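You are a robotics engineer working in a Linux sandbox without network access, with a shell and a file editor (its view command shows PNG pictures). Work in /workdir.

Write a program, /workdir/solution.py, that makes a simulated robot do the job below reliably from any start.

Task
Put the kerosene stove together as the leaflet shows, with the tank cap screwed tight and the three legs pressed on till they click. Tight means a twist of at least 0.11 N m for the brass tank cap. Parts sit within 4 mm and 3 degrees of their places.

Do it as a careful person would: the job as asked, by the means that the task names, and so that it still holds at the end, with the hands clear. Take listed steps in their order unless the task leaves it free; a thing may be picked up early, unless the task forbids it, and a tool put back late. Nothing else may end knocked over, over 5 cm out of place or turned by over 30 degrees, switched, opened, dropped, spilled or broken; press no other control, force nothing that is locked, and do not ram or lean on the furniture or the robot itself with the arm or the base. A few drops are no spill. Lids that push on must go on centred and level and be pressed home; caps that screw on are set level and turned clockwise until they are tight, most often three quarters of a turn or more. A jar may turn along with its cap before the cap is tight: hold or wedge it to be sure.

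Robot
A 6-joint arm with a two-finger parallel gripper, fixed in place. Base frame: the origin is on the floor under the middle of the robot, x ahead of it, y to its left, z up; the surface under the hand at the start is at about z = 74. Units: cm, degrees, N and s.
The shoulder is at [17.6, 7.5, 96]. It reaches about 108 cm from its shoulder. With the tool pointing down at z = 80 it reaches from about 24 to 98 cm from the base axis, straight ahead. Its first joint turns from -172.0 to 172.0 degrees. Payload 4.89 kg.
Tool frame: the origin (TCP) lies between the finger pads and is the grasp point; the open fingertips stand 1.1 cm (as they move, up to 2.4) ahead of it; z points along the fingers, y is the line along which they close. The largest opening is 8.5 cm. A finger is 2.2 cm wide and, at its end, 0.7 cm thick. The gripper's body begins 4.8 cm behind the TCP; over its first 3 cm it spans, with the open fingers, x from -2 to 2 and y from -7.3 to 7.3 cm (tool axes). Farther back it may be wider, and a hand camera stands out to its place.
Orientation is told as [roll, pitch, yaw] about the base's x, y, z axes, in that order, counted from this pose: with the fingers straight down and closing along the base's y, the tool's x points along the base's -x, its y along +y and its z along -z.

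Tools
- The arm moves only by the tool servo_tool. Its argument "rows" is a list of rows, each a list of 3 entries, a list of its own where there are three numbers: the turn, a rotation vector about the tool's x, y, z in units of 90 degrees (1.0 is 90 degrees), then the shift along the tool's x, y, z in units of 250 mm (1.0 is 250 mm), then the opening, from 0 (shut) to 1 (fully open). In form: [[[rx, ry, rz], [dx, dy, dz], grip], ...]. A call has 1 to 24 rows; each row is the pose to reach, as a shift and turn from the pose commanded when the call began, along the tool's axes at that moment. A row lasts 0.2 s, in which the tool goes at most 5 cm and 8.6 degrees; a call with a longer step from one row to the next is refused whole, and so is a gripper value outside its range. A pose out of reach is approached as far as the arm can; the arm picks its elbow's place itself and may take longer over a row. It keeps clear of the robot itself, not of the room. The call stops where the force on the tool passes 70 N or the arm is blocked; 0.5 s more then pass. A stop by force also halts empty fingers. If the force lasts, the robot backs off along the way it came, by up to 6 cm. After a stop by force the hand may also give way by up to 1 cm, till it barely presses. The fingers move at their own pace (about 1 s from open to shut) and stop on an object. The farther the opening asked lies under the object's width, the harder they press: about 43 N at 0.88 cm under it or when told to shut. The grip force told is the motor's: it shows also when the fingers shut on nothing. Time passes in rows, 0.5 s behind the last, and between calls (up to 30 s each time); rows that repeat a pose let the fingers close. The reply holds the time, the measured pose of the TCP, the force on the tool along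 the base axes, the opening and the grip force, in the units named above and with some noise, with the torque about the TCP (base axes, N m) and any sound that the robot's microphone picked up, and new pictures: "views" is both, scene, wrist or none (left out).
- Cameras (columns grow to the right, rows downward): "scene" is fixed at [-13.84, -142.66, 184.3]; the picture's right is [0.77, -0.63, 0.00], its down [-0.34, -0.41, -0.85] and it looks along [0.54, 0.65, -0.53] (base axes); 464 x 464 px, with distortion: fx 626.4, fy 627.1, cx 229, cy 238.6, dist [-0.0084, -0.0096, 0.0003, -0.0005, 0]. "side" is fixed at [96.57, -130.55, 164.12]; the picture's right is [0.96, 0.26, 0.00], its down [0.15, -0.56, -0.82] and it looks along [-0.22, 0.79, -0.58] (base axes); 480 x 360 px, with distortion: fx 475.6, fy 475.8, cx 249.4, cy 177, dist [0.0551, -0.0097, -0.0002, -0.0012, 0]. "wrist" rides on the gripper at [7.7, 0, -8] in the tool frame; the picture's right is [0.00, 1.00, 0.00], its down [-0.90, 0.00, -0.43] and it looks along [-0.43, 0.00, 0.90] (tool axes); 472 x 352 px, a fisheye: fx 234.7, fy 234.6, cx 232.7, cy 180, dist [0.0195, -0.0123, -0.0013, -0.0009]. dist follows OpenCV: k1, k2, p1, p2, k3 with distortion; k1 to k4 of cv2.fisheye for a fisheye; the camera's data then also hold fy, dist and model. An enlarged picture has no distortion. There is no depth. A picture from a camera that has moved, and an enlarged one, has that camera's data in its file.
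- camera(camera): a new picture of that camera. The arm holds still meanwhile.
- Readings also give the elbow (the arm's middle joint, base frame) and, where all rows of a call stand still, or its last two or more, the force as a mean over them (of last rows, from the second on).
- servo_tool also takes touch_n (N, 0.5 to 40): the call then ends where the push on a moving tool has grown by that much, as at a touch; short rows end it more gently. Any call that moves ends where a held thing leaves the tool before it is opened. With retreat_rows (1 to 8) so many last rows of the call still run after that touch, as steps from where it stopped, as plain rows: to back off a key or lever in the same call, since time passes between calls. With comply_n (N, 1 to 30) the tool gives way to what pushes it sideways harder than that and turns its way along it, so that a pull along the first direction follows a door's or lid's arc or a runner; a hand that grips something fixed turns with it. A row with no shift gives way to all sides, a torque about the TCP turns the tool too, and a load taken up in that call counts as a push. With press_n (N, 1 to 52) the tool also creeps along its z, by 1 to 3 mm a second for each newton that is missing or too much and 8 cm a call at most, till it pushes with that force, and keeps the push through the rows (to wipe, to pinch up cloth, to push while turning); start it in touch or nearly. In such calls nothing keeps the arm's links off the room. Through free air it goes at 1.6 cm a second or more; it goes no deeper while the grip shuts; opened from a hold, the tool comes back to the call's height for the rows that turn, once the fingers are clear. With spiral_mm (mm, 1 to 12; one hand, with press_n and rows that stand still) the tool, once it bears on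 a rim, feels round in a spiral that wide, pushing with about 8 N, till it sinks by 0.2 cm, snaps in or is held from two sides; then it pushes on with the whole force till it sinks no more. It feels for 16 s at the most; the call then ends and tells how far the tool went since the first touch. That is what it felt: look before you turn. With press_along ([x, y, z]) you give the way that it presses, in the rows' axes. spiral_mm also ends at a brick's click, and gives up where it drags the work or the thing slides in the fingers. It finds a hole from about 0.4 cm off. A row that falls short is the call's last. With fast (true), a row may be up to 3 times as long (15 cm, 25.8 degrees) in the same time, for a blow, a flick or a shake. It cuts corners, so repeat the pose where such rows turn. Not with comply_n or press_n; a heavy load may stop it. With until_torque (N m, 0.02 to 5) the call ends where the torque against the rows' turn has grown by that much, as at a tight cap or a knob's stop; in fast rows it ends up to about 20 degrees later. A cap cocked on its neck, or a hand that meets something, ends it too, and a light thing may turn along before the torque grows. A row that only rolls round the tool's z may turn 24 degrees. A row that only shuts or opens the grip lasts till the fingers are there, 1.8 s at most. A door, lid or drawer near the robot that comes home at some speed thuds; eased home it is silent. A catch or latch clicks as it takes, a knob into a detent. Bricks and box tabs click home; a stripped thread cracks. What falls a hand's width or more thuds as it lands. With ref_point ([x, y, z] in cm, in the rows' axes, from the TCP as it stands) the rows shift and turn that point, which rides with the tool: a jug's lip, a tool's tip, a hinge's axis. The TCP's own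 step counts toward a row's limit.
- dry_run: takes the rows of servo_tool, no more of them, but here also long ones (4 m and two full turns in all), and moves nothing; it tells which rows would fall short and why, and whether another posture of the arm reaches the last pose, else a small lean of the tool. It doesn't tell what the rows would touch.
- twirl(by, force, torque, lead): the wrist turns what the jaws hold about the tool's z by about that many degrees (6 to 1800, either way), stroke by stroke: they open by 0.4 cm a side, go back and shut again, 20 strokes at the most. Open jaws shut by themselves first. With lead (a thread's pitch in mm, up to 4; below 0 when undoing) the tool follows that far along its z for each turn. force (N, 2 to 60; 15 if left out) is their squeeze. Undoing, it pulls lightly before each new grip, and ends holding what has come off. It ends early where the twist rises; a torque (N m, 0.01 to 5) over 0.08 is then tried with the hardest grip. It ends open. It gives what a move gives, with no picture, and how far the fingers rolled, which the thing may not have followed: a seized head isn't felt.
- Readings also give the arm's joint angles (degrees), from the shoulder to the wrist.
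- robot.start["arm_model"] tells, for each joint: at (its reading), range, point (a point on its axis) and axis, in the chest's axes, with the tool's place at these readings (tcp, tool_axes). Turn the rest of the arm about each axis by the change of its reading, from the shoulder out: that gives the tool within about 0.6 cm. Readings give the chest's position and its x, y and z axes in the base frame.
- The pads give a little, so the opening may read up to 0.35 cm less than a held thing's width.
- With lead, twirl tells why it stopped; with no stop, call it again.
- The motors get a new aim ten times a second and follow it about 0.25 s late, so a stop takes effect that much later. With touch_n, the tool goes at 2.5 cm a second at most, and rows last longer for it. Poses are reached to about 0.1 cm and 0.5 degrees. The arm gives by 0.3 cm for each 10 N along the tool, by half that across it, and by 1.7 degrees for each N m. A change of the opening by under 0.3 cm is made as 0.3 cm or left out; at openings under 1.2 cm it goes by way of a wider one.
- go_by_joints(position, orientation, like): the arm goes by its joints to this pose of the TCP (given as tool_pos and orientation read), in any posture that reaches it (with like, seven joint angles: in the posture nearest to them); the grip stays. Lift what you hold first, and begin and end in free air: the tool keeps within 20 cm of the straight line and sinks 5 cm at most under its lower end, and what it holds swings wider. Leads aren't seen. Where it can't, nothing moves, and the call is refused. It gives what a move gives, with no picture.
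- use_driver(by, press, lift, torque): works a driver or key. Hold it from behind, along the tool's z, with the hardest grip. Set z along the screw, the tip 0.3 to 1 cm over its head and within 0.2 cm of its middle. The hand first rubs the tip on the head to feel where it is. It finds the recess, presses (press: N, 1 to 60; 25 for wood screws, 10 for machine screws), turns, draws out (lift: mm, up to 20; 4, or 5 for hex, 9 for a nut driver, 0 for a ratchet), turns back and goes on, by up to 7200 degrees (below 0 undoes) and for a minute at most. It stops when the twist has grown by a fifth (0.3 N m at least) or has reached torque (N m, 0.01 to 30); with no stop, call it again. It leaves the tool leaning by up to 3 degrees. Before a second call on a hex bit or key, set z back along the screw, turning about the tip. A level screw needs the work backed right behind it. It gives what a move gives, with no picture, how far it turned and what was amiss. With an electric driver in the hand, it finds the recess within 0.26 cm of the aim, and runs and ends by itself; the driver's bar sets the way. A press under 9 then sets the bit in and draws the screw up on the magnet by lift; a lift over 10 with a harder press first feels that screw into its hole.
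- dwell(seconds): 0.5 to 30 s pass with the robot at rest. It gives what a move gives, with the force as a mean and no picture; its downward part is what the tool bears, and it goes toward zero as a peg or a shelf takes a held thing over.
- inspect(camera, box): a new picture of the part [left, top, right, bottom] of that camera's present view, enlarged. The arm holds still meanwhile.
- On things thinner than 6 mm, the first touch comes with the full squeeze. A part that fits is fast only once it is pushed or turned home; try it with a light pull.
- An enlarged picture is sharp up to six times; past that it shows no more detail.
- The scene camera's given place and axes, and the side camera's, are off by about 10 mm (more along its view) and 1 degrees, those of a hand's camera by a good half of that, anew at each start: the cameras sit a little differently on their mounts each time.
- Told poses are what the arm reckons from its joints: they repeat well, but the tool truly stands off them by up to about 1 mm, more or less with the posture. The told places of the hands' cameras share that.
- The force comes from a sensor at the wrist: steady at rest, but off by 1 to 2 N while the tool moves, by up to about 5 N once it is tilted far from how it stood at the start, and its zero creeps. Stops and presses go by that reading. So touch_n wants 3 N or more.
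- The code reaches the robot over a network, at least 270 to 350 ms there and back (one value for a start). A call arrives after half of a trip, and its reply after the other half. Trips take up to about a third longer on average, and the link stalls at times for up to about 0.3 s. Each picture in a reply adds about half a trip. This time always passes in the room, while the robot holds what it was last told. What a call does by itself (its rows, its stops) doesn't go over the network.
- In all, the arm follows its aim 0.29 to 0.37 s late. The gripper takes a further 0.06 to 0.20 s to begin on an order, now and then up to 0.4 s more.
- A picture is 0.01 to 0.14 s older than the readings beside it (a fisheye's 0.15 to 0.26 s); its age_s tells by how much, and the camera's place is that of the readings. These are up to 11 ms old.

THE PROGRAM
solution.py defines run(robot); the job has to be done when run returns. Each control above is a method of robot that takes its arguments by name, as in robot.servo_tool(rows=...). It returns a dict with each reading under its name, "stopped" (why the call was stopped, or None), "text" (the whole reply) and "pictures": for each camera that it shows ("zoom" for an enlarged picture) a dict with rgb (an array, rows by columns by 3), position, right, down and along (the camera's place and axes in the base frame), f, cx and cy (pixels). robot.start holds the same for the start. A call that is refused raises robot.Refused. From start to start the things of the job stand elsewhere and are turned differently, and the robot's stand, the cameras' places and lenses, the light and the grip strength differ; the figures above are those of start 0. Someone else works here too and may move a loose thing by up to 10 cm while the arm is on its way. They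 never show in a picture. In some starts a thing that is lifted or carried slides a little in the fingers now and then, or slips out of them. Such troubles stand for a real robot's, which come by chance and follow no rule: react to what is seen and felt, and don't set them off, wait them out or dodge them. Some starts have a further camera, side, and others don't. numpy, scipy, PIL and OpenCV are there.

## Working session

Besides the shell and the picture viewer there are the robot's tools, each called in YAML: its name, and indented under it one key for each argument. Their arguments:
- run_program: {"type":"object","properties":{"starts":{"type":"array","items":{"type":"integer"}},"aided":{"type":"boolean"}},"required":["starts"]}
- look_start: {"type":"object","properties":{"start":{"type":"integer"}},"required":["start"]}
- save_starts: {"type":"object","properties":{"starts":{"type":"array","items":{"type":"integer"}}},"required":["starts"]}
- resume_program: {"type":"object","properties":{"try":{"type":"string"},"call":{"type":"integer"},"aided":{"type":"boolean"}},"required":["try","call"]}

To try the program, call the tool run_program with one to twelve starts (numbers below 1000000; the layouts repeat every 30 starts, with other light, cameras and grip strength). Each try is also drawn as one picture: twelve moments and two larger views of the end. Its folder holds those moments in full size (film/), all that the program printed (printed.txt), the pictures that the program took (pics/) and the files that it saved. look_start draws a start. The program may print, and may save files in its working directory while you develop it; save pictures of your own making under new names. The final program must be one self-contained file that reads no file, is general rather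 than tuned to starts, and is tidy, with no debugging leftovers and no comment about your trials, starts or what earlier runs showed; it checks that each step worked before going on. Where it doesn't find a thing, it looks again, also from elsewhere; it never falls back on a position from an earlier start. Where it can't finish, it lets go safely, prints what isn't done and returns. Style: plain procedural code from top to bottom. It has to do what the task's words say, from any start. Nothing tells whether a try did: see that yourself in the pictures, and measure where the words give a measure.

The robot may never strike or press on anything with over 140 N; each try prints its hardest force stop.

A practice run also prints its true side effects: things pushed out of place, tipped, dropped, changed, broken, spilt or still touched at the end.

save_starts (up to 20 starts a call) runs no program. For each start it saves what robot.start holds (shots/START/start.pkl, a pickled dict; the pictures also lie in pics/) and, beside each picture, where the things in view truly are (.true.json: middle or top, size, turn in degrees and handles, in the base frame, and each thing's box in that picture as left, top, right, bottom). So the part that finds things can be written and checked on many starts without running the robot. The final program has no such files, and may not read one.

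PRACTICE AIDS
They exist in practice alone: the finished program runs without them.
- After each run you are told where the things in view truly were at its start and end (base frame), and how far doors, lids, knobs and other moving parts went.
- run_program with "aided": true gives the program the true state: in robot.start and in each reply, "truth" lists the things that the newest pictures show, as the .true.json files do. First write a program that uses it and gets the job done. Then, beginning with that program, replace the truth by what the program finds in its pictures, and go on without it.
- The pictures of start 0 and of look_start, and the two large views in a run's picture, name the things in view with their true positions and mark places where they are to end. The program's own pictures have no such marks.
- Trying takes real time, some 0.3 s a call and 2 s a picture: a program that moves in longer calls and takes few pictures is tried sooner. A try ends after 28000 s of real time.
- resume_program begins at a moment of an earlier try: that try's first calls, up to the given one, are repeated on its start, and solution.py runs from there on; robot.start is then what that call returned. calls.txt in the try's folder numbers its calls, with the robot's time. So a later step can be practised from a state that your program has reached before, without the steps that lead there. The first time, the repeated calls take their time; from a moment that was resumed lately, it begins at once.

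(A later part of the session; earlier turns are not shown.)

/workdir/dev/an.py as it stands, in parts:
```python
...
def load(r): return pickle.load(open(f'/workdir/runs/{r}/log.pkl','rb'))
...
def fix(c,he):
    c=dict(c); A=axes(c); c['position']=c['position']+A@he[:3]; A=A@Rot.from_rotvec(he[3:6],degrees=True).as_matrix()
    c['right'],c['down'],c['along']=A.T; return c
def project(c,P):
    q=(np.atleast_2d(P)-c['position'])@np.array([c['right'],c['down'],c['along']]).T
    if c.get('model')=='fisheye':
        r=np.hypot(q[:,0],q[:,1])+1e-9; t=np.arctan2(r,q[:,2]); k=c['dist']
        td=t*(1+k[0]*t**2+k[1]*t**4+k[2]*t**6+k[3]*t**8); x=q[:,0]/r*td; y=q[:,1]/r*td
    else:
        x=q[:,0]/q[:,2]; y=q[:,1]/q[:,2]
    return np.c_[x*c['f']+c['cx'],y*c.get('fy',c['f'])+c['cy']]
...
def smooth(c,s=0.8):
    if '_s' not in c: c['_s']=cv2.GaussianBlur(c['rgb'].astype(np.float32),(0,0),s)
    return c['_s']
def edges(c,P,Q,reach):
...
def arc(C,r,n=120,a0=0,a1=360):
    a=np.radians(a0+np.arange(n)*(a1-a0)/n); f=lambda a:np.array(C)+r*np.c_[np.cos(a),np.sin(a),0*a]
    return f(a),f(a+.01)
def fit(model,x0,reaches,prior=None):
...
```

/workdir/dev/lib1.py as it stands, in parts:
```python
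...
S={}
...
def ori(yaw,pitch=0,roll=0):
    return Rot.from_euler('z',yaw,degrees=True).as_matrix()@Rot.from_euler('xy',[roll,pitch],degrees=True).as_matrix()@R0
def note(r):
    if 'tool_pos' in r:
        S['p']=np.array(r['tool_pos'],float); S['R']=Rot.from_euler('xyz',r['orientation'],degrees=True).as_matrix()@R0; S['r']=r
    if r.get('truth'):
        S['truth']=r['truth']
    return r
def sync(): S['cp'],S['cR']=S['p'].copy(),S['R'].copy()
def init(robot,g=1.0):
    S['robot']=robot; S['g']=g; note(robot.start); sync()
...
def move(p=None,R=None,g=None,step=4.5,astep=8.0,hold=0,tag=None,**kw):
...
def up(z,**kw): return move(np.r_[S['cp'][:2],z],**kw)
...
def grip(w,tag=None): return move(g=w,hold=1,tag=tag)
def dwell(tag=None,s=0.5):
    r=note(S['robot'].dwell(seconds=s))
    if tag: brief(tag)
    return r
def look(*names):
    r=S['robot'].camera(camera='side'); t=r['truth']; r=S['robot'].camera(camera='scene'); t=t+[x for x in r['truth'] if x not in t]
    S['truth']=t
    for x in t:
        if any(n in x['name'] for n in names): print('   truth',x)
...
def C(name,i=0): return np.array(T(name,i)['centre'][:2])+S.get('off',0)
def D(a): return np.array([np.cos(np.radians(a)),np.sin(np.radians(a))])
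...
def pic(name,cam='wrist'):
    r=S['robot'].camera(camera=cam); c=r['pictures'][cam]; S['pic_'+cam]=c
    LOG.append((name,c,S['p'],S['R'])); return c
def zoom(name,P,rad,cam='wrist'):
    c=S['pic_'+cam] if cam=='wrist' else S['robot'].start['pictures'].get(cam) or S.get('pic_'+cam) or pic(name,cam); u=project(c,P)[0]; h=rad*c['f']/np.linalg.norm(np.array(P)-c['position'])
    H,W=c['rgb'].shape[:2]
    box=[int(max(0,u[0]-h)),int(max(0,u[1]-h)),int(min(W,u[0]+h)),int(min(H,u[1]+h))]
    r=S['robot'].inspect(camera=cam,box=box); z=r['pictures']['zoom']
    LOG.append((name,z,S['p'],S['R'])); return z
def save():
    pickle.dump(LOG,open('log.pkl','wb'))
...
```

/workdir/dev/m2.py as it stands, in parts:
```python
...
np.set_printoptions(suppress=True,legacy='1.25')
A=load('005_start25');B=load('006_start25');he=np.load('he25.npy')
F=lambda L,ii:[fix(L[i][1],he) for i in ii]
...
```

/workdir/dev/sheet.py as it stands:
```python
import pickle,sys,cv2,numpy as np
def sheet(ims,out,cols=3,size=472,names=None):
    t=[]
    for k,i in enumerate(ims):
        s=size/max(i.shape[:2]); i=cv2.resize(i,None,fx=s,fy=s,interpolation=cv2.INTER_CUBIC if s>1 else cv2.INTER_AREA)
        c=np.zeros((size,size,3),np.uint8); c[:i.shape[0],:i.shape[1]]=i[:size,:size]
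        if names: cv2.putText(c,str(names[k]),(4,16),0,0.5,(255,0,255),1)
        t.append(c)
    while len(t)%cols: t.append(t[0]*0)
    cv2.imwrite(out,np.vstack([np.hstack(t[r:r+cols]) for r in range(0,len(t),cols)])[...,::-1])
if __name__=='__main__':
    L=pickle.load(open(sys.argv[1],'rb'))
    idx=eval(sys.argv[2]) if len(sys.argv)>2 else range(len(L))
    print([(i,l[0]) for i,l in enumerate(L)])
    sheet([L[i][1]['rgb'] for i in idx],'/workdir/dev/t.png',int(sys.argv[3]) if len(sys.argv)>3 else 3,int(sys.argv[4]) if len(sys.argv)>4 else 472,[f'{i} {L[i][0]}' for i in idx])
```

run_program:
  starts: [25]
  aided: true

```text
start 25: the program ran to its end; ended at 55 s after 41 calls; force stops 0; side effects: none; picture: runs/008_start25/film.png
truly, at the start (base frame, cm): stove tank middle [65.0, 5.0, 79.1], turned -90.0 degrees; narrow flame sleeve middle [44.4, -25.2, 77.3], turned 79.0 degrees; wide flame sleeve middle [47.5, -39.3, 78.1], turned -171.0 degrees; heat jacket middle [72.8, -44.4, 78.9], turned -8.0 degrees; flame spreader middle [40.3, -7.5, 75.1], turned 104.0 degrees; stove top ring middle [64.1, 37.4, 74.8], turned -82.0 degrees; pan support middle [74.0, -18.5, 75.6], turned -45.0 degrees; brass tank cap middle [45.2, 45.1, 74.7], turned 108.0 degrees; stove leg middle [43.2, 25.9, 82.6], turned -100.0 degrees; stove leg middle [42.2, 20.2, 82.6], turned -100.0 degrees; stove leg middle [41.2, 14.5, 82.6], turned -100.0 degrees; peg board middle [42.2, 20.2, 75.4], turned -100.0 degrees; stove leaflet middle [95.0, 0.7, 87.3], turned -90.0 degrees
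truly, at the end (base frame, cm): stove tank middle [65.0, 5.0, 79.1], turned -90.0 degrees; narrow flame sleeve middle [44.4, -25.2, 77.3], turned 79.0 degrees; wide flame sleeve middle [47.5, -39.3, 78.1], turned -171.0 degrees; heat jacket middle [72.8, -44.4, 78.9], turned -8.0 degrees; flame spreader middle [40.3, -7.5, 75.1], turned 104.0 degrees; stove top ring middle [64.1, 37.4, 74.8], turned -82.0 degrees; pan support middle [74.0, -18.5, 75.6], turned -45.0 degrees; brass tank cap middle [54.2, 3.1, 81.8], turned -78.0 degrees; stove leg middle [43.2, 25.9, 82.6], turned -100.0 degrees; stove leg middle [42.2, 20.2, 82.6], turned -100.0 degrees; stove leg middle [41.2, 14.5, 82.6], turned -100.0 degrees; peg board middle [42.2, 20.2, 75.4], turned -100.0 degrees; stove leaflet middle [95.0, 0.7, 87.3], turned -90.0 degrees
0 None {}
turn5: t=33.8 p=[54.31, 3.21, 84.32] o=[0.0, 0.2, -19.7] F=[-0.9, 1.0, 3.2] T=[0.09, -0.11, 0.02] w=2.88 g=44.1 None {}
turn6: t=35.2 p=[54.32, 3.21, 84.32] o=[0.0, 0.1, -40.1] F=[-0.9, -0.4, 6.3] T=[0.1, -0.02, 0.0] w=2.88 g=44.3 None {}
turn7: t=36.5 p=[54.28, 3.26, 84.32] o=[0.1, 0.1, -60.0] F=[-2.0, 0.3, 5.7] T=[0.12, -0.04, 0.03] w=2.88 g=43.7 None {}
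turn8: t=38.0 p=[54.31, 3.23, 84.33] o=[0.0, -0.3, -79.9] F=[-1.1, 0.0, 3.0] T=[0.07, -0.11, 0.01] w=2.88 g=43.9 None {}
turn9: t=39.5 p=[54.29, 3.3, 84.32] o=[0.1, 0.1, -100.2] F=[-1.7, 1.0, 5.7] T=[0.12, -0.01, 0.03] w=2.88 g=43.8 None {}
turn10: t=40.8 p=[54.32, 3.28, 84.33] o=[-0.1, 0.0, -120.1] F=[-1.4, 1.2, 5.7] T=[0.05, -0.16, 0.01] w=2.88 g=44.0 None {}
turn11: t=42.1 p=[54.27, 3.28, 84.33] o=[0.0, -0.2, -139.6] F=[-1.3, 1.2, 6.7] T=[0.11, -0.12, 0.05] w=2.88 g=43.8 None {}
turn12: t=43.6 p=[54.32, 3.25, 84.32] o=[0.1, 0.3, -160.2] F=[-0.5, 0.4, 3.3] T=[0.0, -0.07, 0.01] w=2.88 g=43.6 None {}
turn13: t=44.9 p=[54.26, 3.25, 84.32] o=[0.1, -0.1, -179.8] F=[-1.4, 0.3, 3.5] T=[0.06, -0.14, 0.02] w=2.88 g=43.7 None {}
turn14: t=46.2 p=[54.31, 3.12, 84.32] o=[-0.4, -0.1, 172.1] F=[-0.4, 1.8, 6.7] T=[0.0, -0.17, 0.03] w=2.88 g=43.6 None {'out of reach, approached as far as the arm can': 'row 2 (row 2: joint 6 at its end (1 is at the shoulder); short by 0.0 cm and 5.0 degrees)'}
turn15: t=47.3 p=[54.3, 3.1, 84.32] o=[-0.3, -0.1, 172.1] F=[-0.2, 1.5, 6.5] T=[-0.04, -0.14, 0.02] w=2.88 g=44.0 None {'out of reach, approached as far as the arm can': 'row 1 (row 1: joint 6 at its end (1 is at the shoulder); short by 0.0 cm and 8.0 degrees)'}
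dw: t=48.6 p=[54.3, 3.08, 84.32] o=[-0.3, -0.1, 172.1] F=[-0.5, 0.7, 6.3] T=[0.0, -0.16, 0.01] w=2.88 g=44.5 None {'mean force': [-0.35, 1.02, 6.36]}
   truth {'name': 'stove tank', 'centre': [65.0, 5.0, 79.1], 'size': [25.0, 25.0, 10.2], 'yaw': -90.0, 'tilt': 0, 'foot_top_z': [74.0, 84.2]}
   truth {'name': 'brass tank cap', 'centre': [54.4, 3.1, 82.4], 'size': [2.9, 2.9, 1.5], 'yaw': -80.0, 'tilt': 0, 'foot_top_z': [81.6, 83.1]}
open: t=51.8 p=[54.27, 3.08, 84.32] o=[-0.3, -0.2, 172.0] F=[-0.6, 0.2, 0.3] T=[-0.02, -0.08, 0.0] w=3.84 g=0.0 None {'mean force': [-0.59, -0.03, 0.6]}
   truth {'name': 'stove tank', 'centre': [65.0, 5.0, 79.1], 'size': [25.0, 25.0, 10.2], 'yaw': -90.0, 'tilt': 0, 'foot_top_z': [74.0, 84.2]}
   truth {'name': 'brass tank cap', 'centre': [54.2, 3.1, 81.8], 'size': [2.9, 2.9, 1.5], 'yaw': -78.0, 'tilt': 34, 'foot_top_z': [80.3, 83.3]}
```

```bash
cd /workdir; R=$(ls -d runs/* | tail -1); cut -c1-420 $R/printed.txt; python3 dev/sheet.py $R/log.pkl
```

```text
at cap: t=7.5 p=[45.33, 45.19, 76.74] o=[0.0, 0.1, 0.0] F=[-0.8, -0.2, 0.5] T=[0.04, -0.11, 0.01] w=5.06 g=0.0 None {}
grip: t=9.4 p=[45.33, 45.19, 76.73] o=[0.1, 0.0, 0.0] F=[-0.9, 0.0, 0.9] T=[-0.01, -0.1, 0.01] w=2.88 g=43.6 None {'mean force': [-0.66, -0.22, 0.82]}
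lift: t=10.7 p=[45.3, 45.19, 82.06] o=[0.1, 0.0, 0.0] F=[-0.5, -0.2, -0.3] T=[0.02, -0.07, 0.01] w=2.88 g=43.9 None {}
touch: t=22.6 p=[54.3, 3.23, 84.33] o=[-0.1, 0.1, 99.7] F=[-0.1, 0.0, 1.2] T=[-0.01, 0.02, 0.02] w=2.88 g=43.5 stopped in row 11: the force on the tool changed by as much as was asked; the commanded pose now lies on the row's line, as far along as the tool got {'stopped in row 11': "the force on the tool changed by as much as was asked; the commanded pose now lies on the row's line, as far along as the tool got"}
dw: t=23.9 p=[54.3, 3.23, 84.33] o=[-0.1, 0.0, 99.7] F=[-0.1, -0.1, 0.6] T=[0.0, 0.0, 0.01] w=2.88 g=43.4 None {'mean force': [-0.07, -0.03, 0.46]}
   truth {'name': 'brass tank cap', 'centre': [54.3, 3.1, 82.3], 'size': [2.9, 2.9, 1.5], 'yaw': -152.0, 'tilt': 0, 'foot_top_z': [81.6, 83.1]}
turn0: t=26.7 p=[54.32, 3.25, 84.33] o=[-0.5, -0.1, 80.2] F=[-0.7, 0.9, 5.5] T=[0.1, -0.06, 0.04] w=2.88 g=44.2 None {}
turn1: t=28.2 p=[54.32, 3.24, 84.33] o=[0.0, 0.0, 59.7] F=[0.3, 1.1, 5.9] T=[0.02, -0.15, 0.03] w=2.88 g=43.5 None {}
turn2: t=29.5 p=[54.34, 3.2, 84.33] o=[0.2, 0.2, 40.0] F=[0.1, 2.1, 5.9] T=[0.02, -0.1, 0.05] w=2.88 g=44.0 None {}
turn3: t=31.0 p=[54.35, 3.2, 84.33] o=[0.0, 0.1, 20.0] F=[0.4, 1.7, 5.3] T=[0.12, -0.15, 0.0] w=2.88 g=43.6 None {}
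turn4: t=32.5 p=[54.38, 3.26, 84.31] o=[0.1, -0.2, -0.2] F=[-0.2, 0.7, 5.4] T=[0.01, -0.12, 0.01] w=2.88 g=44.0 None {}
turn5: t=33.8 p=[54.31, 3.21, 84.32] o=[0.0, 0.2, -19.7] F=[-0.9, 1.0, 3.2] T=[0.09, -0.11, 0.02] w=2.88 g=44.1 None {}
turn6: t=35.2 p=[54.32, 3.21, 84.32] o=[0.0, 0.1, -40.1] F=[-0.9, -0.4, 6.3] T=[0.1, -0.02, 0.0] w=2.88 g=44.3 None {}
turn7: t=36.5 p=[54.28, 3.26, 84.32] o=[0.1, 0.1, -60.0] F=[-2.0, 0.3, 5.7] T=[0.12, -0.04, 0.03] w=2.88 g=43.7 None {}
turn8: t=38.0 p=[54.31, 3.23, 84.33] o=[0.0, -0.3, -79.9] F=[-1.1, 0.0, 3.0] T=[0.07, -0.11, 0.01] w=2.88 g=43.9 None {}
turn9: t=39.5 p=[54.29, 3.3, 84.32] o=[0.1, 0.1, -100.2] F=[-1.7, 1.0, 5.7] T=[0.12, -0.01, 0.03] w=2.88 g=43.8 None {}
turn10: t=40.8 p=[54.32, 3.28, 84.33] o=[-0.1, 0.0, -120.1] F=[-1.4, 1.2, 5.7] T=[0.05, -0.16, 0.01] w=2.88 g=44.0 None {}
turn11: t=42.1 p=[54.27, 3.28, 84.33] o=[0.0, -0.2, -139.6] F=[-1.3, 1.2, 6.7] T=[0.11, -0.12, 0.05] w=2.88 g=43.8 None {}
turn12: t=43.6 p=[54.32, 3.25, 84.32] o=[0.1, 0.3, -160.2] F=[-0.5, 0.4, 3.3] T=[0.0, -0.07, 0.01] w=2.88 g=43.6 None {}
turn13: t=44.9 p=[54.26, 3.25, 84.32] o=[0.1, -0.1, -179.8] F=[-1.4, 0.3, 3.5] T=[0.06, -0.14, 0.02] w=2.88 g=43.7 None {}
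turn14: t=46.2 p=[54.31, 3.12, 84.32] o=[-0.4, -0.1, 172.1] F=[-0.4, 1.8, 6.7] T=[0.0, -0.17, 0.03] w=2.88 g=43.6 None {'out of reach, approached as far as the arm can': 'row 2 (row 2: joint 6 at its end (1 is at the shoulder); short by 0.0 cm and 5.0 degrees)'}
turn15: t=47.3 p=[54.3, 3.1, 84.32] o=[-0.3, -0.1, 172.1] F=[-0.2, 1.5, 6.5] T=[-0.04, -0.14, 0.02] w=2.88 g=44.0 None {'out of reach, approached as far as the arm can': 'row 1 (row 1: joint 6 at its end (1 is at the shoulder); short by 0.0 cm and 8.0 degrees)'}
dw: t=48.6 p=[54.3, 3.08, 84.32] o=[-0.3, -0.1, 172.1] F=[-0.5, 0.7, 6.3] T=[0.0, -0.16, 0.01] w=2.88 g=44.5 None {'mean force': [-0.35, 1.02, 6.36]}
   truth {'name': 'stove tank', 'centre': [65.0, 5.0, 79.1], 'size': [25.0, 25.0, 10.2], 'yaw': -90.0, 'tilt': 0, 'foot_top_z': [74.0, 84.2]}
   truth {'name': 'brass tank cap', 'centre': [54.4, 3.1, 82.4], 'size': [2.9, 2.9, 1.5], 'yaw': -80.0, 'tilt': 0, 'foot_top_z': [81.6, 83.1]}
open: t=51.8 p=[54.27, 3.08, 84.32] o=[-0.3, -0.2, 172.0] F=[-0.6, 0.2, 0.3] T=[-0.02, -0.08, 0.0] w=3.84 g=0.0 None {'mean force': [-0.59, -0.03, 0.6]}
   truth {'name': 'stove tank', 'centre': [65.0, 5.0, 79.1], 'size': [25.0, 25.0, 10.2], 'yaw': -90.0, 'tilt': 0, 'foot_top_z': [74.0, 84.2]}
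   truth {'name': 'brass tank cap', 'centre': [54.2, 3.1, 81.8], 'size': [2.9, 2.9, 1.5], 'yaw': -78.0, 'tilt': 34, 'foot_top_z': [80.3, 83.3]}
[(0, 'cap'), (1, 'cap'), (2, 'cap'), (3, 'cap'), (4, 'cap'), (5, 'cap')]
```

View /workdir/dev/t.png

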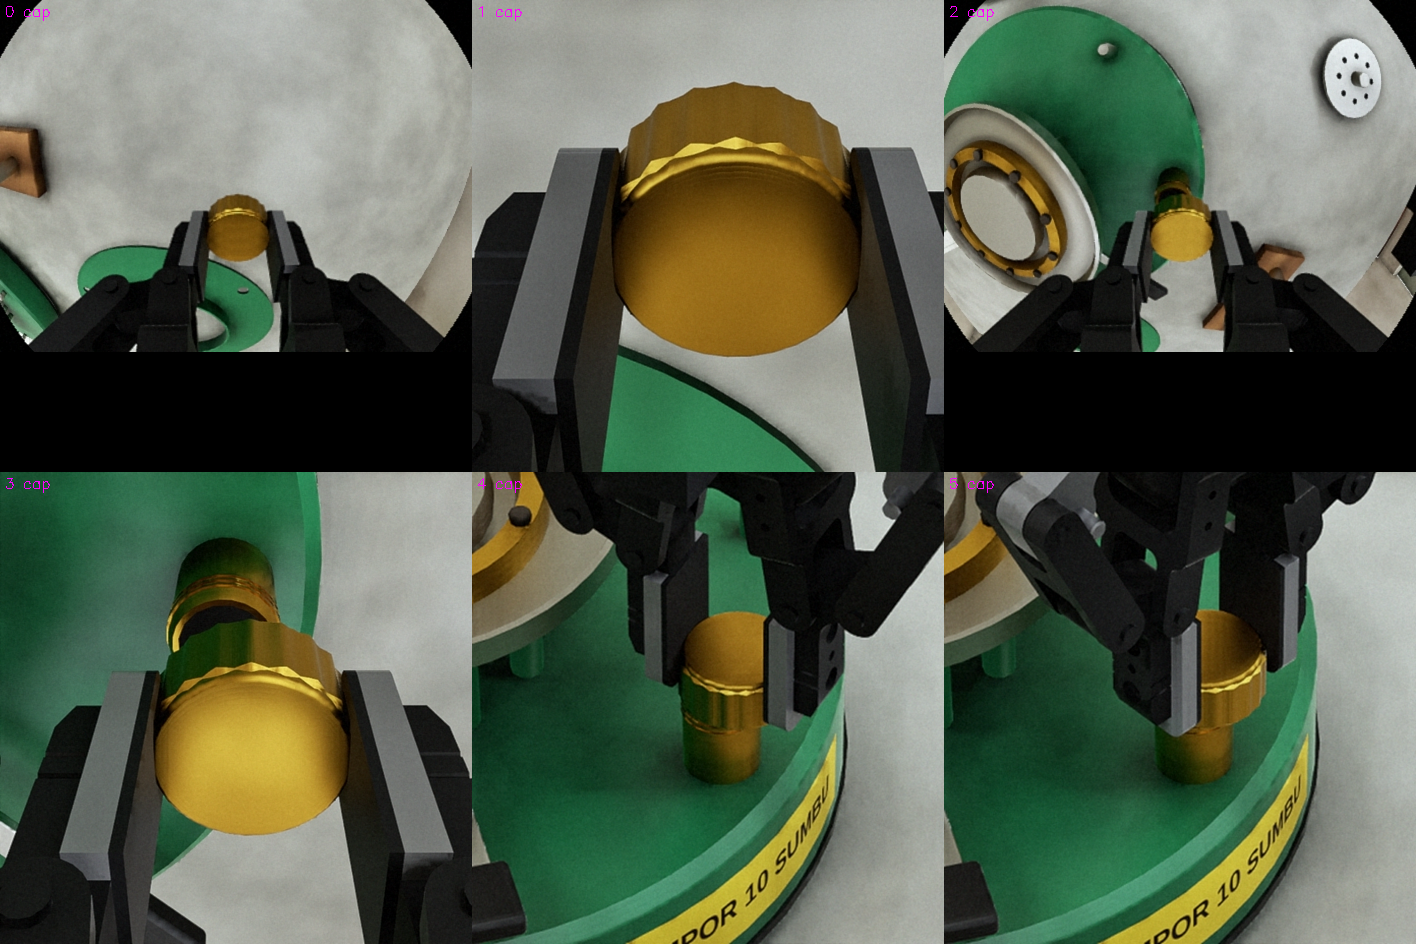

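```bash
cd /workdir; head -18 runs/008_start25/calls.txt; cat > dev/e5.py <<'E'
def main(robot):
    init(robot,0); S['off']=np.array([0.06,0.1])
    look('cap')
    tank=C('stove tank'); neck=tank+10.95*D(190.2)
    move(np.r_[neck,86],ori(140))
    up(82,step=0.2,touch_n=4,tag='touch'); 
    move(hold=3,press_n=8,spiral_mm=4,tag='spiral');dwell('dw'); look('cap')
    for k in range(15):
        r=move(R=ori(140-20*(k+1)),astep=10,press_n=5,until_torque=0.2,tag=f'turn{k}')
        if r['stopped'] and 'torque' in r['stopped']: break
    dwell('dw'); look('cap','tank'); zoom('cap',np.r_[neck,82],6,'scene')
    grip(3.6,'open'); look('cap','tank')
    r=note(robot.twirl(by=400,force=30,torque=0.2,lead=2)); print(r['text']); sync();look('cap','tank')
    S['g']=r['opening']/8.5
    up(100); look('cap','tank')
E
cat dev/lib1.py dev/e5.py > solution.py
```

```text
1 3.6 s servo_tool
2 6.4 s servo_tool
3 7.5 s servo_tool
4 9.4 s servo_tool
5 10.7 s servo_tool
6 11.0 s camera
7 11.4 s inspect
8 13.5 s servo_tool
9 17.0 s servo_tool
10 18.7 s servo_tool
11 19.0 s camera
12 19.4 s inspect
13 22.6 s servo_tool
14 23.9 s dwell
15 24.2 s camera
16 24.6 s camera
17 25.0 s inspect
18 26.7 s servo_tool
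```

resume_program:
  try: "008_start25"
  call: 11
  aided: true

```text
start 25: the program ran to its end; ended at 105 s after 37 calls; force stops 0; side effects: none; picture: runs/009_start25/film.png
truly, at the start (base frame, cm): stove tank middle [65.0, 5.0, 79.1], turned -90.0 degrees; narrow flame sleeve middle [44.4, -25.2, 77.3], turned 79.0 degrees; wide flame sleeve middle [47.5, -39.3, 78.1], turned -171.0 degrees; heat jacket middle [72.8, -44.4, 78.9], turned -8.0 degrees; flame spreader middle [40.3, -7.5, 75.1], turned 104.0 degrees; stove top ring middle [64.1, 37.4, 74.8], turned -82.0 degrees; pan support middle [74.0, -18.5, 75.6], turned -45.0 degrees; brass tank cap middle [45.2, 45.1, 74.7], turned 108.0 degrees; stove leg middle [43.2, 25.9, 82.6], turned -100.0 degrees; stove leg middle [42.2, 20.2, 82.6], turned -100.0 degrees; stove leg middle [41.2, 14.5, 82.6], turned -100.0 degrees; peg board middle [42.2, 20.2, 75.4], turned -100.0 degrees; stove leaflet middle [95.0, 0.7, 87.3], turned -90.0 degrees
truly, at the end (base frame, cm): stove tank middle [64.8, 5.0, 79.1], turned -90.0 degrees; narrow flame sleeve middle [44.4, -25.2, 77.3], turned 79.0 degrees; wide flame sleeve middle [47.5, -39.3, 78.1], turned -171.0 degrees; heat jacket middle [72.8, -44.4, 78.9], turned -8.0 degrees; flame spreader middle [40.3, -7.5, 75.1], turned 104.0 degrees; stove top ring middle [64.1, 37.4, 74.8], turned -82.0 degrees; pan support middle [74.0, -18.5, 75.6], turned -45.0 degrees; brass tank cap middle [54.5, 3.3, 81.2], turned -94.0 degrees; stove leg middle [43.2, 25.9, 82.6], turned -100.0 degrees; stove leg middle [42.2, 20.2, 82.6], turned -100.0 degrees; stove leg middle [41.2, 14.5, 82.6], turned -100.0 degrees; peg board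 middle [42.2, 20.2, 75.4], turned -100.0 degrees; stove leaflet middle [95.0, 0.7, 87.3], turned -90.0 degrees
88 g=43.5 None {}
turn10: t=50.0 p=[54.61, 3.11, 83.42] o=[-0.2, -0.1, -80.0] F=[-1.6, -3.4, 3.3] T=[0.02, -0.04, 0.03] w=2.88 g=44.0 None {}
turn11: t=51.5 p=[54.56, 3.12, 83.4] o=[-0.1, 0.0, -99.8] F=[-4.1, -2.1, 5.8] T=[0.0, 0.08, 0.03] w=2.88 g=43.5 None {}
turn12: t=53.0 p=[54.51, 3.16, 83.4] o=[-0.1, 0.0, -120.2] F=[-3.6, -2.1, 3.7] T=[0.02, -0.03, 0.04] w=2.88 g=44.2 None {}
turn13: t=54.3 p=[54.48, 3.19, 83.39] o=[-0.2, 0.0, -139.8] F=[-3.7, -1.6, 3.5] T=[0.03, -0.05, 0.03] w=2.88 g=43.6 None {}
turn14: t=55.8 p=[54.47, 3.21, 83.36] o=[-0.1, 0.0, -160.0] F=[-6.0, -0.1, 7.1] T=[0.31, 0.08, 0.05] w=2.88 g=44.2 None {}
dw: t=57.1 p=[54.47, 3.21, 83.36] o=[0.0, 0.1, -160.1] F=[-5.9, 0.3, 6.9] T=[0.26, 0.07, 0.03] w=2.88 g=44.0 None {'mean force': [-6.08, 0.04, 7.05]}
   truth {'name': 'stove tank', 'centre': [64.8, 5.0, 79.1], 'size': [25.0, 25.0, 10.2], 'yaw': -90.0, 'tilt': 0, 'foot_top_z': [74.0, 84.2]}
   truth {'name': 'brass tank cap', 'centre': [54.6, 3.3, 81.4], 'size': [2.9, 2.9, 1.5], 'yaw': -53.0, 'tilt': 0, 'foot_top_z': [80.7, 82.2]}
open: t=60.8 p=[54.47, 3.21, 83.36] o=[0.0, 0.1, -160.1] F=[-0.4, -0.6, 0.5] T=[0.09, -0.04, 0.02] w=3.65 g=0.0 None {'mean force': [-0.5, -0.55, 0.66]}
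   truth {'name': 'stove tank', 'centre': [64.8, 5.0, 79.1], 'size': [25.0, 25.0, 10.2], 'yaw': -90.0, 'tilt': 0, 'foot_top_z': [74.0, 84.2]}
   truth {'name': 'brass tank cap', 'centre': [54.6, 3.3, 81.4], 'size': [2.9, 2.9, 1.5], 'yaw': -53.0, 'tilt': 0, 'foot_top_z': [80.7, 82.2]}
time: 101.7
tool_pos: [54.56, 3.25, 83.26]
orientation: [0.1, -0.9, -20.2]
contact_force: [-0.7, -0.4, 0.4]
mean force: [-0.6, -0.36, 0.16]
wrist_torque: [0.07, -0.1, 0.01]
opening: 4.22
finger_force: 0.0
joint angles: [-12.1, 14.9, 0.0, 124.5, 140.4, 90.1, 8.1]
elbow: [16.79, -1.6, 137.09]
chest position: [-0.0, 0.01, 95.99]
chest axes: [[1.0, 0.0, 0.0], [0.0, 1.0, 0.0], [0.0, 0.0, 1.0]]
fingers rolled: 400.0
strokes: 4
   truth {'name': 'stove tank', 'centre': [64.8, 5.0, 79.1], 'size': [25.0, 25.0, 10.2], 'yaw': -90.0, 'tilt': 0, 'foot_top_z': [74.0, 84.2]}
   truth {'name': 'brass tank cap', 'centre': [54.5, 3.3, 81.2], 'size': [2.9, 2.9, 1.5], 'yaw': -94.0, 'tilt': 0, 'foot_top_z': [80.4, 81.9]}
   truth {'name': 'stove tank', 'centre': [64.8, 5.0, 79.1], 'size': [25.0, 25.0, 10.2], 'yaw': -90.0, 'tilt': 0, 'foot_top_z': [74.0, 84.2]}
   truth {'name': 'brass tank cap', 'centre': [54.5, 3.3, 81.2], 'size': [2.9, 2.9, 1.5], 'yaw': -94.0, 'tilt': 0, 'foot_top_z': [80.4, 81.9]}
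```

```bash
cd /workdir; R=$(ls -d runs/* | tail -1); echo $R; cut -c1-520 $R/printed.txt; python3 dev/sheet.py $R/log.pkl
```

```text
runs/009_start25
   truth {'name': 'brass tank cap', 'centre': [54.3, 3.1, 84.1], 'size': [2.9, 2.9, 1.5], 'yaw': -152.0, 'tilt': 0, 'foot_top_z': [83.3, 84.8]}
touch: t=25.1 p=[54.29, 3.11, 84.32] o=[-0.1, 0.1, 140.3] F=[-0.2, 0.0, 0.8] T=[0.0, 0.0, 0.02] w=2.88 g=44.5 stopped in row 11: the force on the tool changed by as much as was asked; the commanded pose now lies on the row's line, as far along as the tool got {'stopped in row 11': "the force on the tool changed by as much as was asked; the commanded pose now lies on the row's line, as far along as the tool got"}
spiral: t=32.3 p=[54.59, 3.21, 83.54] o=[0.0, -0.2, 140.3] F=[0.0, -0.5, 0.9] T=[0.04, -0.08, 0.04] w=2.88 g=43.8 stopped in row 4: it sank and bears again, or is held from two sides; the commanded pose is now the measured one {'mean force': [-1.11, -0.3, 7.26], 'the tool went since the first touch': [0.33, 0.11, -0.78], 'stopped in row 4': 'it sank and bears again, or is held from two sides; the commanded pose is now the measured one'}
dw: t=33.6 p=[54.59, 3.21, 83.55] o=[-0.1, -0.1, 140.4] F=[-0.1, -0.4, 0.4] T=[0.04, -0.06, 0.03] w=2.88 g=43.6 None {'mean force': [-0.04, -0.29, 0.85]}
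   truth {'name': 'brass tank cap', 'centre': [54.7, 3.1, 81.6], 'size': [2.9, 2.9, 1.5], 'yaw': -112.0, 'tilt': 0, 'foot_top_z': [80.8, 82.3]}
turn0: t=36.0 p=[54.62, 3.23, 83.54] o=[-0.2, -0.1, 119.9] F=[-0.3, 0.0, 3.6] T=[0.05, -0.01, 0.04] w=2.88 g=44.0 None {}
turn1: t=37.3 p=[54.66, 3.24, 83.52] o=[-0.1, 0.2, 100.0] F=[1.9, 2.0, 2.6] T=[0.13, -0.09, 0.03] w=2.88 g=43.9 None {}
turn2: t=38.8 p=[54.7, 3.24, 83.51] o=[-0.1, 0.1, 79.9] F=[2.3, 2.3, 2.5] T=[-0.01, -0.04, 0.04] w=2.88 g=43.5 None {}
turn3: t=40.2 p=[54.72, 3.24, 83.5] o=[0.0, -0.1, 60.2] F=[1.0, 3.2, 3.3] T=[-0.12, -0.26, 0.03] w=2.88 g=43.5 None {}
turn4: t=41.6 p=[54.74, 3.23, 83.49] o=[-0.1, 0.1, 40.2] F=[2.4, 0.0, 5.2] T=[0.16, -0.22, 0.04] w=2.88 g=43.4 None {}
turn5: t=43.1 p=[54.76, 3.19, 83.48] o=[0.0, 0.0, 20.0] F=[3.5, -0.3, 4.9] T=[0.01, 0.0, 0.04] w=2.88 g=44.0 None {}
turn6: t=44.4 p=[54.75, 3.14, 83.47] o=[0.0, -0.1, -0.3] F=[3.2, -1.6, 4.9] T=[0.16, -0.01, 0.04] w=2.88 g=43.8 None {}
turn7: t=45.7 p=[54.7, 3.14, 83.46] o=[0.0, 0.1, -20.1] F=[3.2, -2.3, 4.5] T=[0.2, -0.2, 0.02] w=2.88 g=44.1 None {}
turn8: t=47.0 p=[54.67, 3.14, 83.45] o=[0.0, 0.0, -39.9] F=[0.3, -2.5, 5.3] T=[0.04, -0.04, 0.03] w=2.88 g=43.4 None {}
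turn9: t=48.5 p=[54.63, 3.11, 83.44] o=[-0.1, 0.0, -60.0] F=[0.9, -1.9, 5.1] T=[0.0, 0.04, 0.03] w=2.88 g=43.5 None {}
turn10: t=50.0 p=[54.61, 3.11, 83.42] o=[-0.2, -0.1, -80.0] F=[-1.6, -3.4, 3.3] T=[0.02, -0.04, 0.03] w=2.88 g=44.0 None {}
turn11: t=51.5 p=[54.56, 3.12, 83.4] o=[-0.1, 0.0, -99.8] F=[-4.1, -2.1, 5.8] T=[0.0, 0.08, 0.03] w=2.88 g=43.5 None {}
turn12: t=53.0 p=[54.51, 3.16, 83.4] o=[-0.1, 0.0, -120.2] F=[-3.6, -2.1, 3.7] T=[0.02, -0.03, 0.04] w=2.88 g=44.2 None {}
turn13: t=54.3 p=[54.48, 3.19, 83.39] o=[-0.2, 0.0, -139.8] F=[-3.7, -1.6, 3.5] T=[0.03, -0.05, 0.03] w=2.88 g=43.6 None {}
turn14: t=55.8 p=[54.47, 3.21, 83.36] o=[-0.1, 0.0, -160.0] F=[-6.0, -0.1, 7.1] T=[0.31, 0.08, 0.05] w=2.88 g=44.2 None {}
dw: t=57.1 p=[54.47, 3.21, 83.36] o=[0.0, 0.1, -160.1] F=[-5.9, 0.3, 6.9] T=[0.26, 0.07, 0.03] w=2.88 g=44.0 None {'mean force': [-6.08, 0.04, 7.05]}
   truth {'name': 'stove tank', 'centre': [64.8, 5.0, 79.1], 'size': [25.0, 25.0, 10.2], 'yaw': -90.0, 'tilt': 0, 'foot_top_z': [74.0, 84.2]}
   truth {'name': 'brass tank cap', 'centre': [54.6, 3.3, 81.4], 'size': [2.9, 2.9, 1.5], 'yaw': -53.0, 'tilt': 0, 'foot_top_z': [80.7, 82.2]}
open: t=60.8 p=[54.47, 3.21, 83.36] o=[0.0, 0.1, -160.1] F=[-0.4, -0.6, 0.5] T=[0.09, -0.04, 0.02] w=3.65 g=0.0 None {'mean force': [-0.5, -0.55, 0.66]}
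   truth {'name': 'stove tank', 'centre': [64.8, 5.0, 79.1], 'size': [25.0, 25.0, 10.2], 'yaw': -90.0, 'tilt': 0, 'foot_top_z': [74.0, 84.2]}
   truth {'name': 'brass tank cap', 'centre': [54.6, 3.3, 81.4], 'size': [2.9, 2.9, 1.5], 'yaw': -53.0, 'tilt': 0, 'foot_top_z': [80.7, 82.2]}
time: 101.7
tool_pos: [54.56, 3.25, 83.26]
orientation: [0.1, -0.9, -20.2]
contact_force: [-0.7, -0.4, 0.4]
mean force: [-0.6, -0.36, 0.16]
wrist_torque: [0.07, -0.1, 0.01]
opening: 4.22
finger_force: 0.0
joint angles: [-12.1, 14.9, 0.0, 124.5, 140.4, 90.1, 8.1]
elbow: [16.79, -1.6, 137.09]
chest position: [-0.0, 0.01, 95.99]
chest axes: [[1.0, 0.0, 0.0], [0.0, 1.0, 0.0], [0.0, 0.0, 1.0]]
fingers rolled: 400.0
strokes: 4
   truth {'name': 'stove tank', 'centre': [64.8, 5.0, 79.1], 'size': [25.0, 25.0, 10.2], 'yaw': -90.0, 'tilt': 0, 'foot_top_z': [74.0, 84.2]}
   truth {'name': 'brass tank cap', 'centre': [54.5, 3.3, 81.2], 'size': [2.9, 2.9, 1.5], 'yaw': -94.0, 'tilt': 0, 'foot_top_z': [80.4, 81.9]}
   truth {'name': 'stove tank', 'centre': [64.8, 5.0, 79.1], 'size': [25.0, 25.0, 10.2], 'yaw': -90.0, 'tilt': 0, 'foot_top_z': [74.0, 84.2]}
   truth {'name': 'brass tank cap', 'centre': [54.5, 3.3, 81.2], 'size': [2.9, 2.9, 1.5], 'yaw': -94.0, 'tilt': 0, 'foot_top_z': [80.4, 81.9]}
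[(0, 'cap'), (1, 'cap')]
```

```bash
cd /workdir; cat > dev/e6.py <<'E'
def main(robot):
    init(robot)
    t=C('stove tank'); P=np.r_[t,84.2]
    up(104)
    for dx,dy,z,yaw,pitch in ((0,0,92,0,0),(0,0,112,0,0),(-8,0,100,0,0),(8,0,100,0,0),(0,8,100,0,0),(0,-8,100,0,0),(0,0,96,90,0),(0,0,96,-90,0),(0,0,96,150,0),(0,0,108,150,0),(0,0,96,-150,0),(4,0,98,0,20),(-8,0,98,0,-20)):
        move(np.r_[t+[dx,dy],z],ori(yaw,pitch)); pic('b'); zoom('bz',P,8.5)
E
cat dev/lib1.py dev/e6.py > solution.py
```

```text
(no output)
```

run_program:
  starts: [25]
  aided: true

```text
start 25: the program ran to its end; ended at 46 s after 40 calls; force stops 0; side effects: none; picture: runs/010_start25/film.png
truly, at the start (base frame, cm): stove tank middle [65.0, 5.0, 79.1], turned -90.0 degrees; narrow flame sleeve middle [44.4, -25.2, 77.3], turned 79.0 degrees; wide flame sleeve middle [47.5, -39.3, 78.1], turned -171.0 degrees; heat jacket middle [72.8, -44.4, 78.9], turned -8.0 degrees; flame spreader middle [40.3, -7.5, 75.1], turned 104.0 degrees; stove top ring middle [64.1, 37.4, 74.8], turned -82.0 degrees; pan support middle [74.0, -18.5, 75.6], turned -45.0 degrees; brass tank cap middle [45.2, 45.1, 74.7], turned 108.0 degrees; stove leg middle [43.2, 25.9, 82.6], turned -100.0 degrees; stove leg middle [42.2, 20.2, 82.6], turned -100.0 degrees; stove leg middle [41.2, 14.5, 82.6], turned -100.0 degrees; peg board middle [42.2, 20.2, 75.4], turned -100.0 degrees; stove leaflet middle [95.0, 0.7, 87.3], turned -90.0 degrees
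truly, at the end (base frame, cm): stove tank middle [65.0, 5.0, 79.1], turned -90.0 degrees; narrow flame sleeve middle [44.4, -25.2, 77.3], turned 79.0 degrees; wide flame sleeve middle [47.5, -39.3, 78.1], turned -171.0 degrees; heat jacket middle [72.8, -44.4, 78.9], turned -8.0 degrees; flame spreader middle [40.3, -7.5, 75.1], turned 104.0 degrees; stove top ring middle [64.1, 37.4, 74.8], turned -82.0 degrees; pan support middle [74.0, -18.5, 75.6], turned -45.0 degrees; brass tank cap middle [45.2, 45.1, 74.7], turned 108.0 degrees; stove leg middle [43.2, 25.9, 82.6], turned -100.0 degrees; stove leg middle [42.2, 20.2, 82.6], turned -100.0 degrees; stove leg middle [41.2, 14.5, 82.6], turned -100.0 degrees; peg board middle [42.2, 20.2, 75.4], turned -100.0 degrees; stove leaflet middle [95.0, 0.7, 87.3], turned -90.0 degrees
```

```bash
cd /workdir; R=$(ls -d runs/* | tail -1); echo $R; cut -c1-520 $R/printed.txt; python3 dev/sheet.py $R/log.pkl "range(1,26,2)" 5 380
```

```text
runs/010_start25
[(0, 'b'), (1, 'bz'), (2, 'b'), (3, 'bz'), (4, 'b'), (5, 'bz'), (6, 'b'), (7, 'bz'), (8, 'b'), (9, 'bz'), (10, 'b'), (11, 'bz'), (12, 'b'), (13, 'bz'), (14, 'b'), (15, 'bz'), (16, 'b'), (17, 'bz'), (18, 'b'), (19, 'bz'), (20, 'b'), (21, 'bz'), (22, 'b'), (23, 'bz'), (24, 'b'), (25, 'bz')]
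```

View /workdir/dev/t.png

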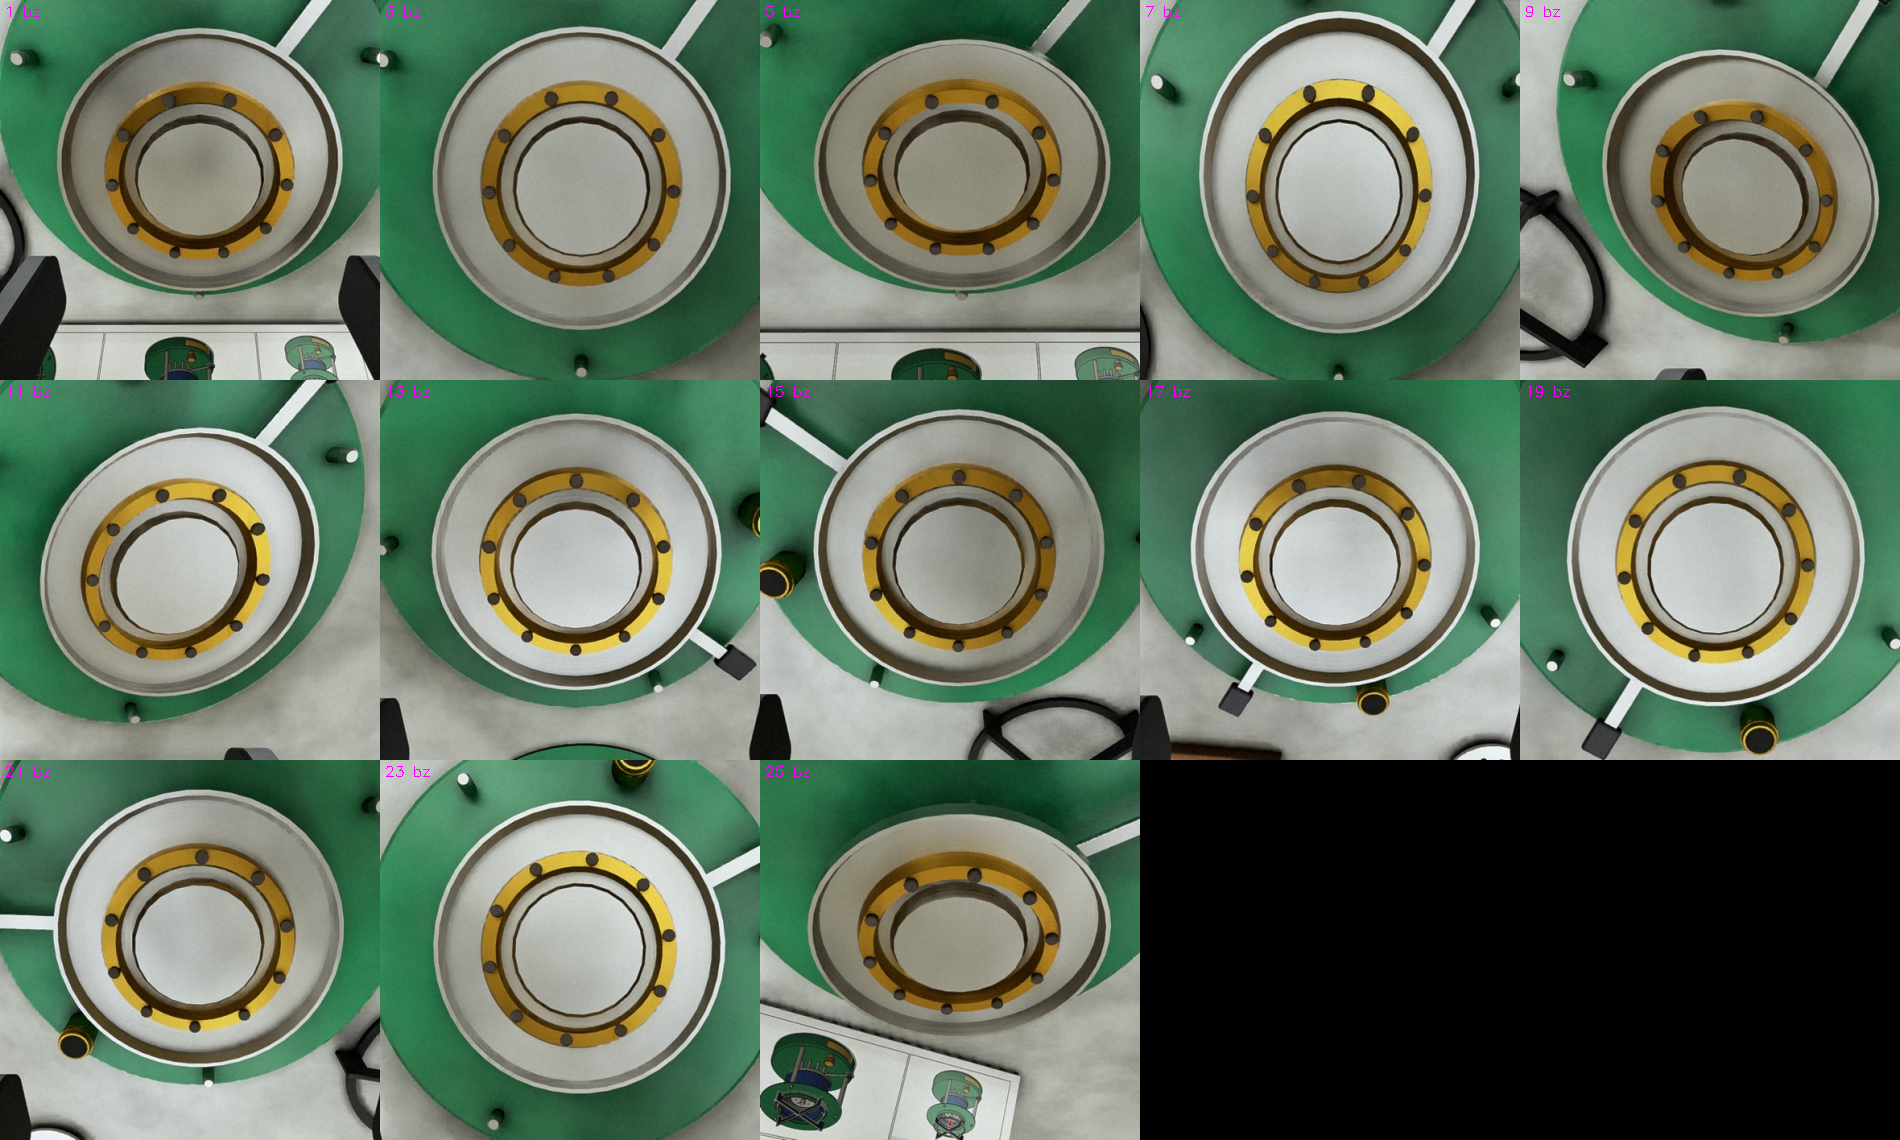

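```bash
cd /workdir/dev; cat > m4.py <<'E'
from an import *
np.set_printoptions(suppress=True,legacy='1.25',linewidth=200)
A=load('005_start25');B=load('006_start25');Cc=load('010_start25')
views=[A[i][1] for i in (2,5,8,11)]+[B[i][1] for i in (15,21,27)]+[Cc[i][1] for i in range(1,26,2)]
for c in views: smooth(c)
x=np.load('he25.npy')
def model(x):
    out=[]
    for c in views:
        cc=fix(c,x); cc['cx']+=x[16]; cc['cy']+=x[17]; PQ=[]
        for a in np.radians(x[9]+36*np.arange(10)):
            PQ.append(arc([x[6]+x[10]*np.cos(a),x[7]+x[10]*np.sin(a),x[8]],x[11],12))
        PQ.append(arc([x[6],x[7],x[12]],x[13],120))
        PQ.append(arc([x[6],x[7],x[14]],x[15],60))
        out.append((cc,np.vstack([p for p,q in PQ]),np.vstack([q for p,q in PQ])))
    return out
s=0.95
x0=np.r_[x[:6]+[0,0,1.3,0,0,0],x[6:8],84.45,18,4.43*s,.29,84.2,7.17*s,84.2,3.12*s,0,0]
x,e=fit(model,x0,[4,3,2,1.5,1.5,1.5],lambda x:np.r_[x[:6]*.3,x[16:18]]);print(x.round(3),e)
np.save('he25b.npy',x)
for k,(c,P,Q) in enumerate(model(x)):
    e,n,ok=edges(c,P,Q,2); r=((project(c,P)-e)*n).sum(1); sh=np.linalg.lstsq(n[ok],r[ok],rcond=None)[0]
    print(k,np.median(abs(r[ok])).round(2),sh.round(2),(sh/c['f']*np.linalg.norm(c['position']-P[0])).round(3))
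E
python3 m4.py
```

```text
[-0.104  0.248  1.458 -0.143 -0.409  0.08  65.067  5.092 84.444 18.013  4.2    0.302 84.218  6.803 84.222  2.97   0.807 -0.653] 0.3245078877419536
0 0.38 [0.5 0.3] [0.02  0.012]
1 0.21 [-0.1   0.21] [-0.004  0.008]
2 0.45 [-0.19  0.57] [-0.007  0.021]
3 0.28 [-0.12 -0.34] [-0.004 -0.012]
4 0.54 [0.06 0.4 ] [0.002 0.014]
5 0.41 [ 0.51 -0.26] [ 0.018 -0.009]
6 0.56 [ 0.22 -0.46] [ 0.008 -0.016]
7 0.44 [ 0.13 -0.37] [ 0.006 -0.016]
8 0.29 [-0.33 -0.16] [-0.013 -0.006]
9 0.2 [0.17 0.1 ] [0.007 0.004]
10 0.22 [0.3 0.1] [0.013 0.005]
11 0.26 [-0.31  0.31] [-0.014  0.014]
12 0.27 [0.24 0.31] [0.011 0.014]
13 0.38 [-0.43  0.01] [-0.017  0.   ]
14 0.31 [-0.21  0.2 ] [-0.008  0.008]
15 0.27 [ 0.19 -0.03] [ 0.007 -0.001]
16 0.78 [1.01 0.38] [0.037 0.014]
17 0.41 [-0.49 -0.32] [-0.018 -0.012]
18 0.33 [0.28 0.39] [0.011 0.015]
19 0.29 [-0.15 -0.12] [-0.006 -0.005]
```

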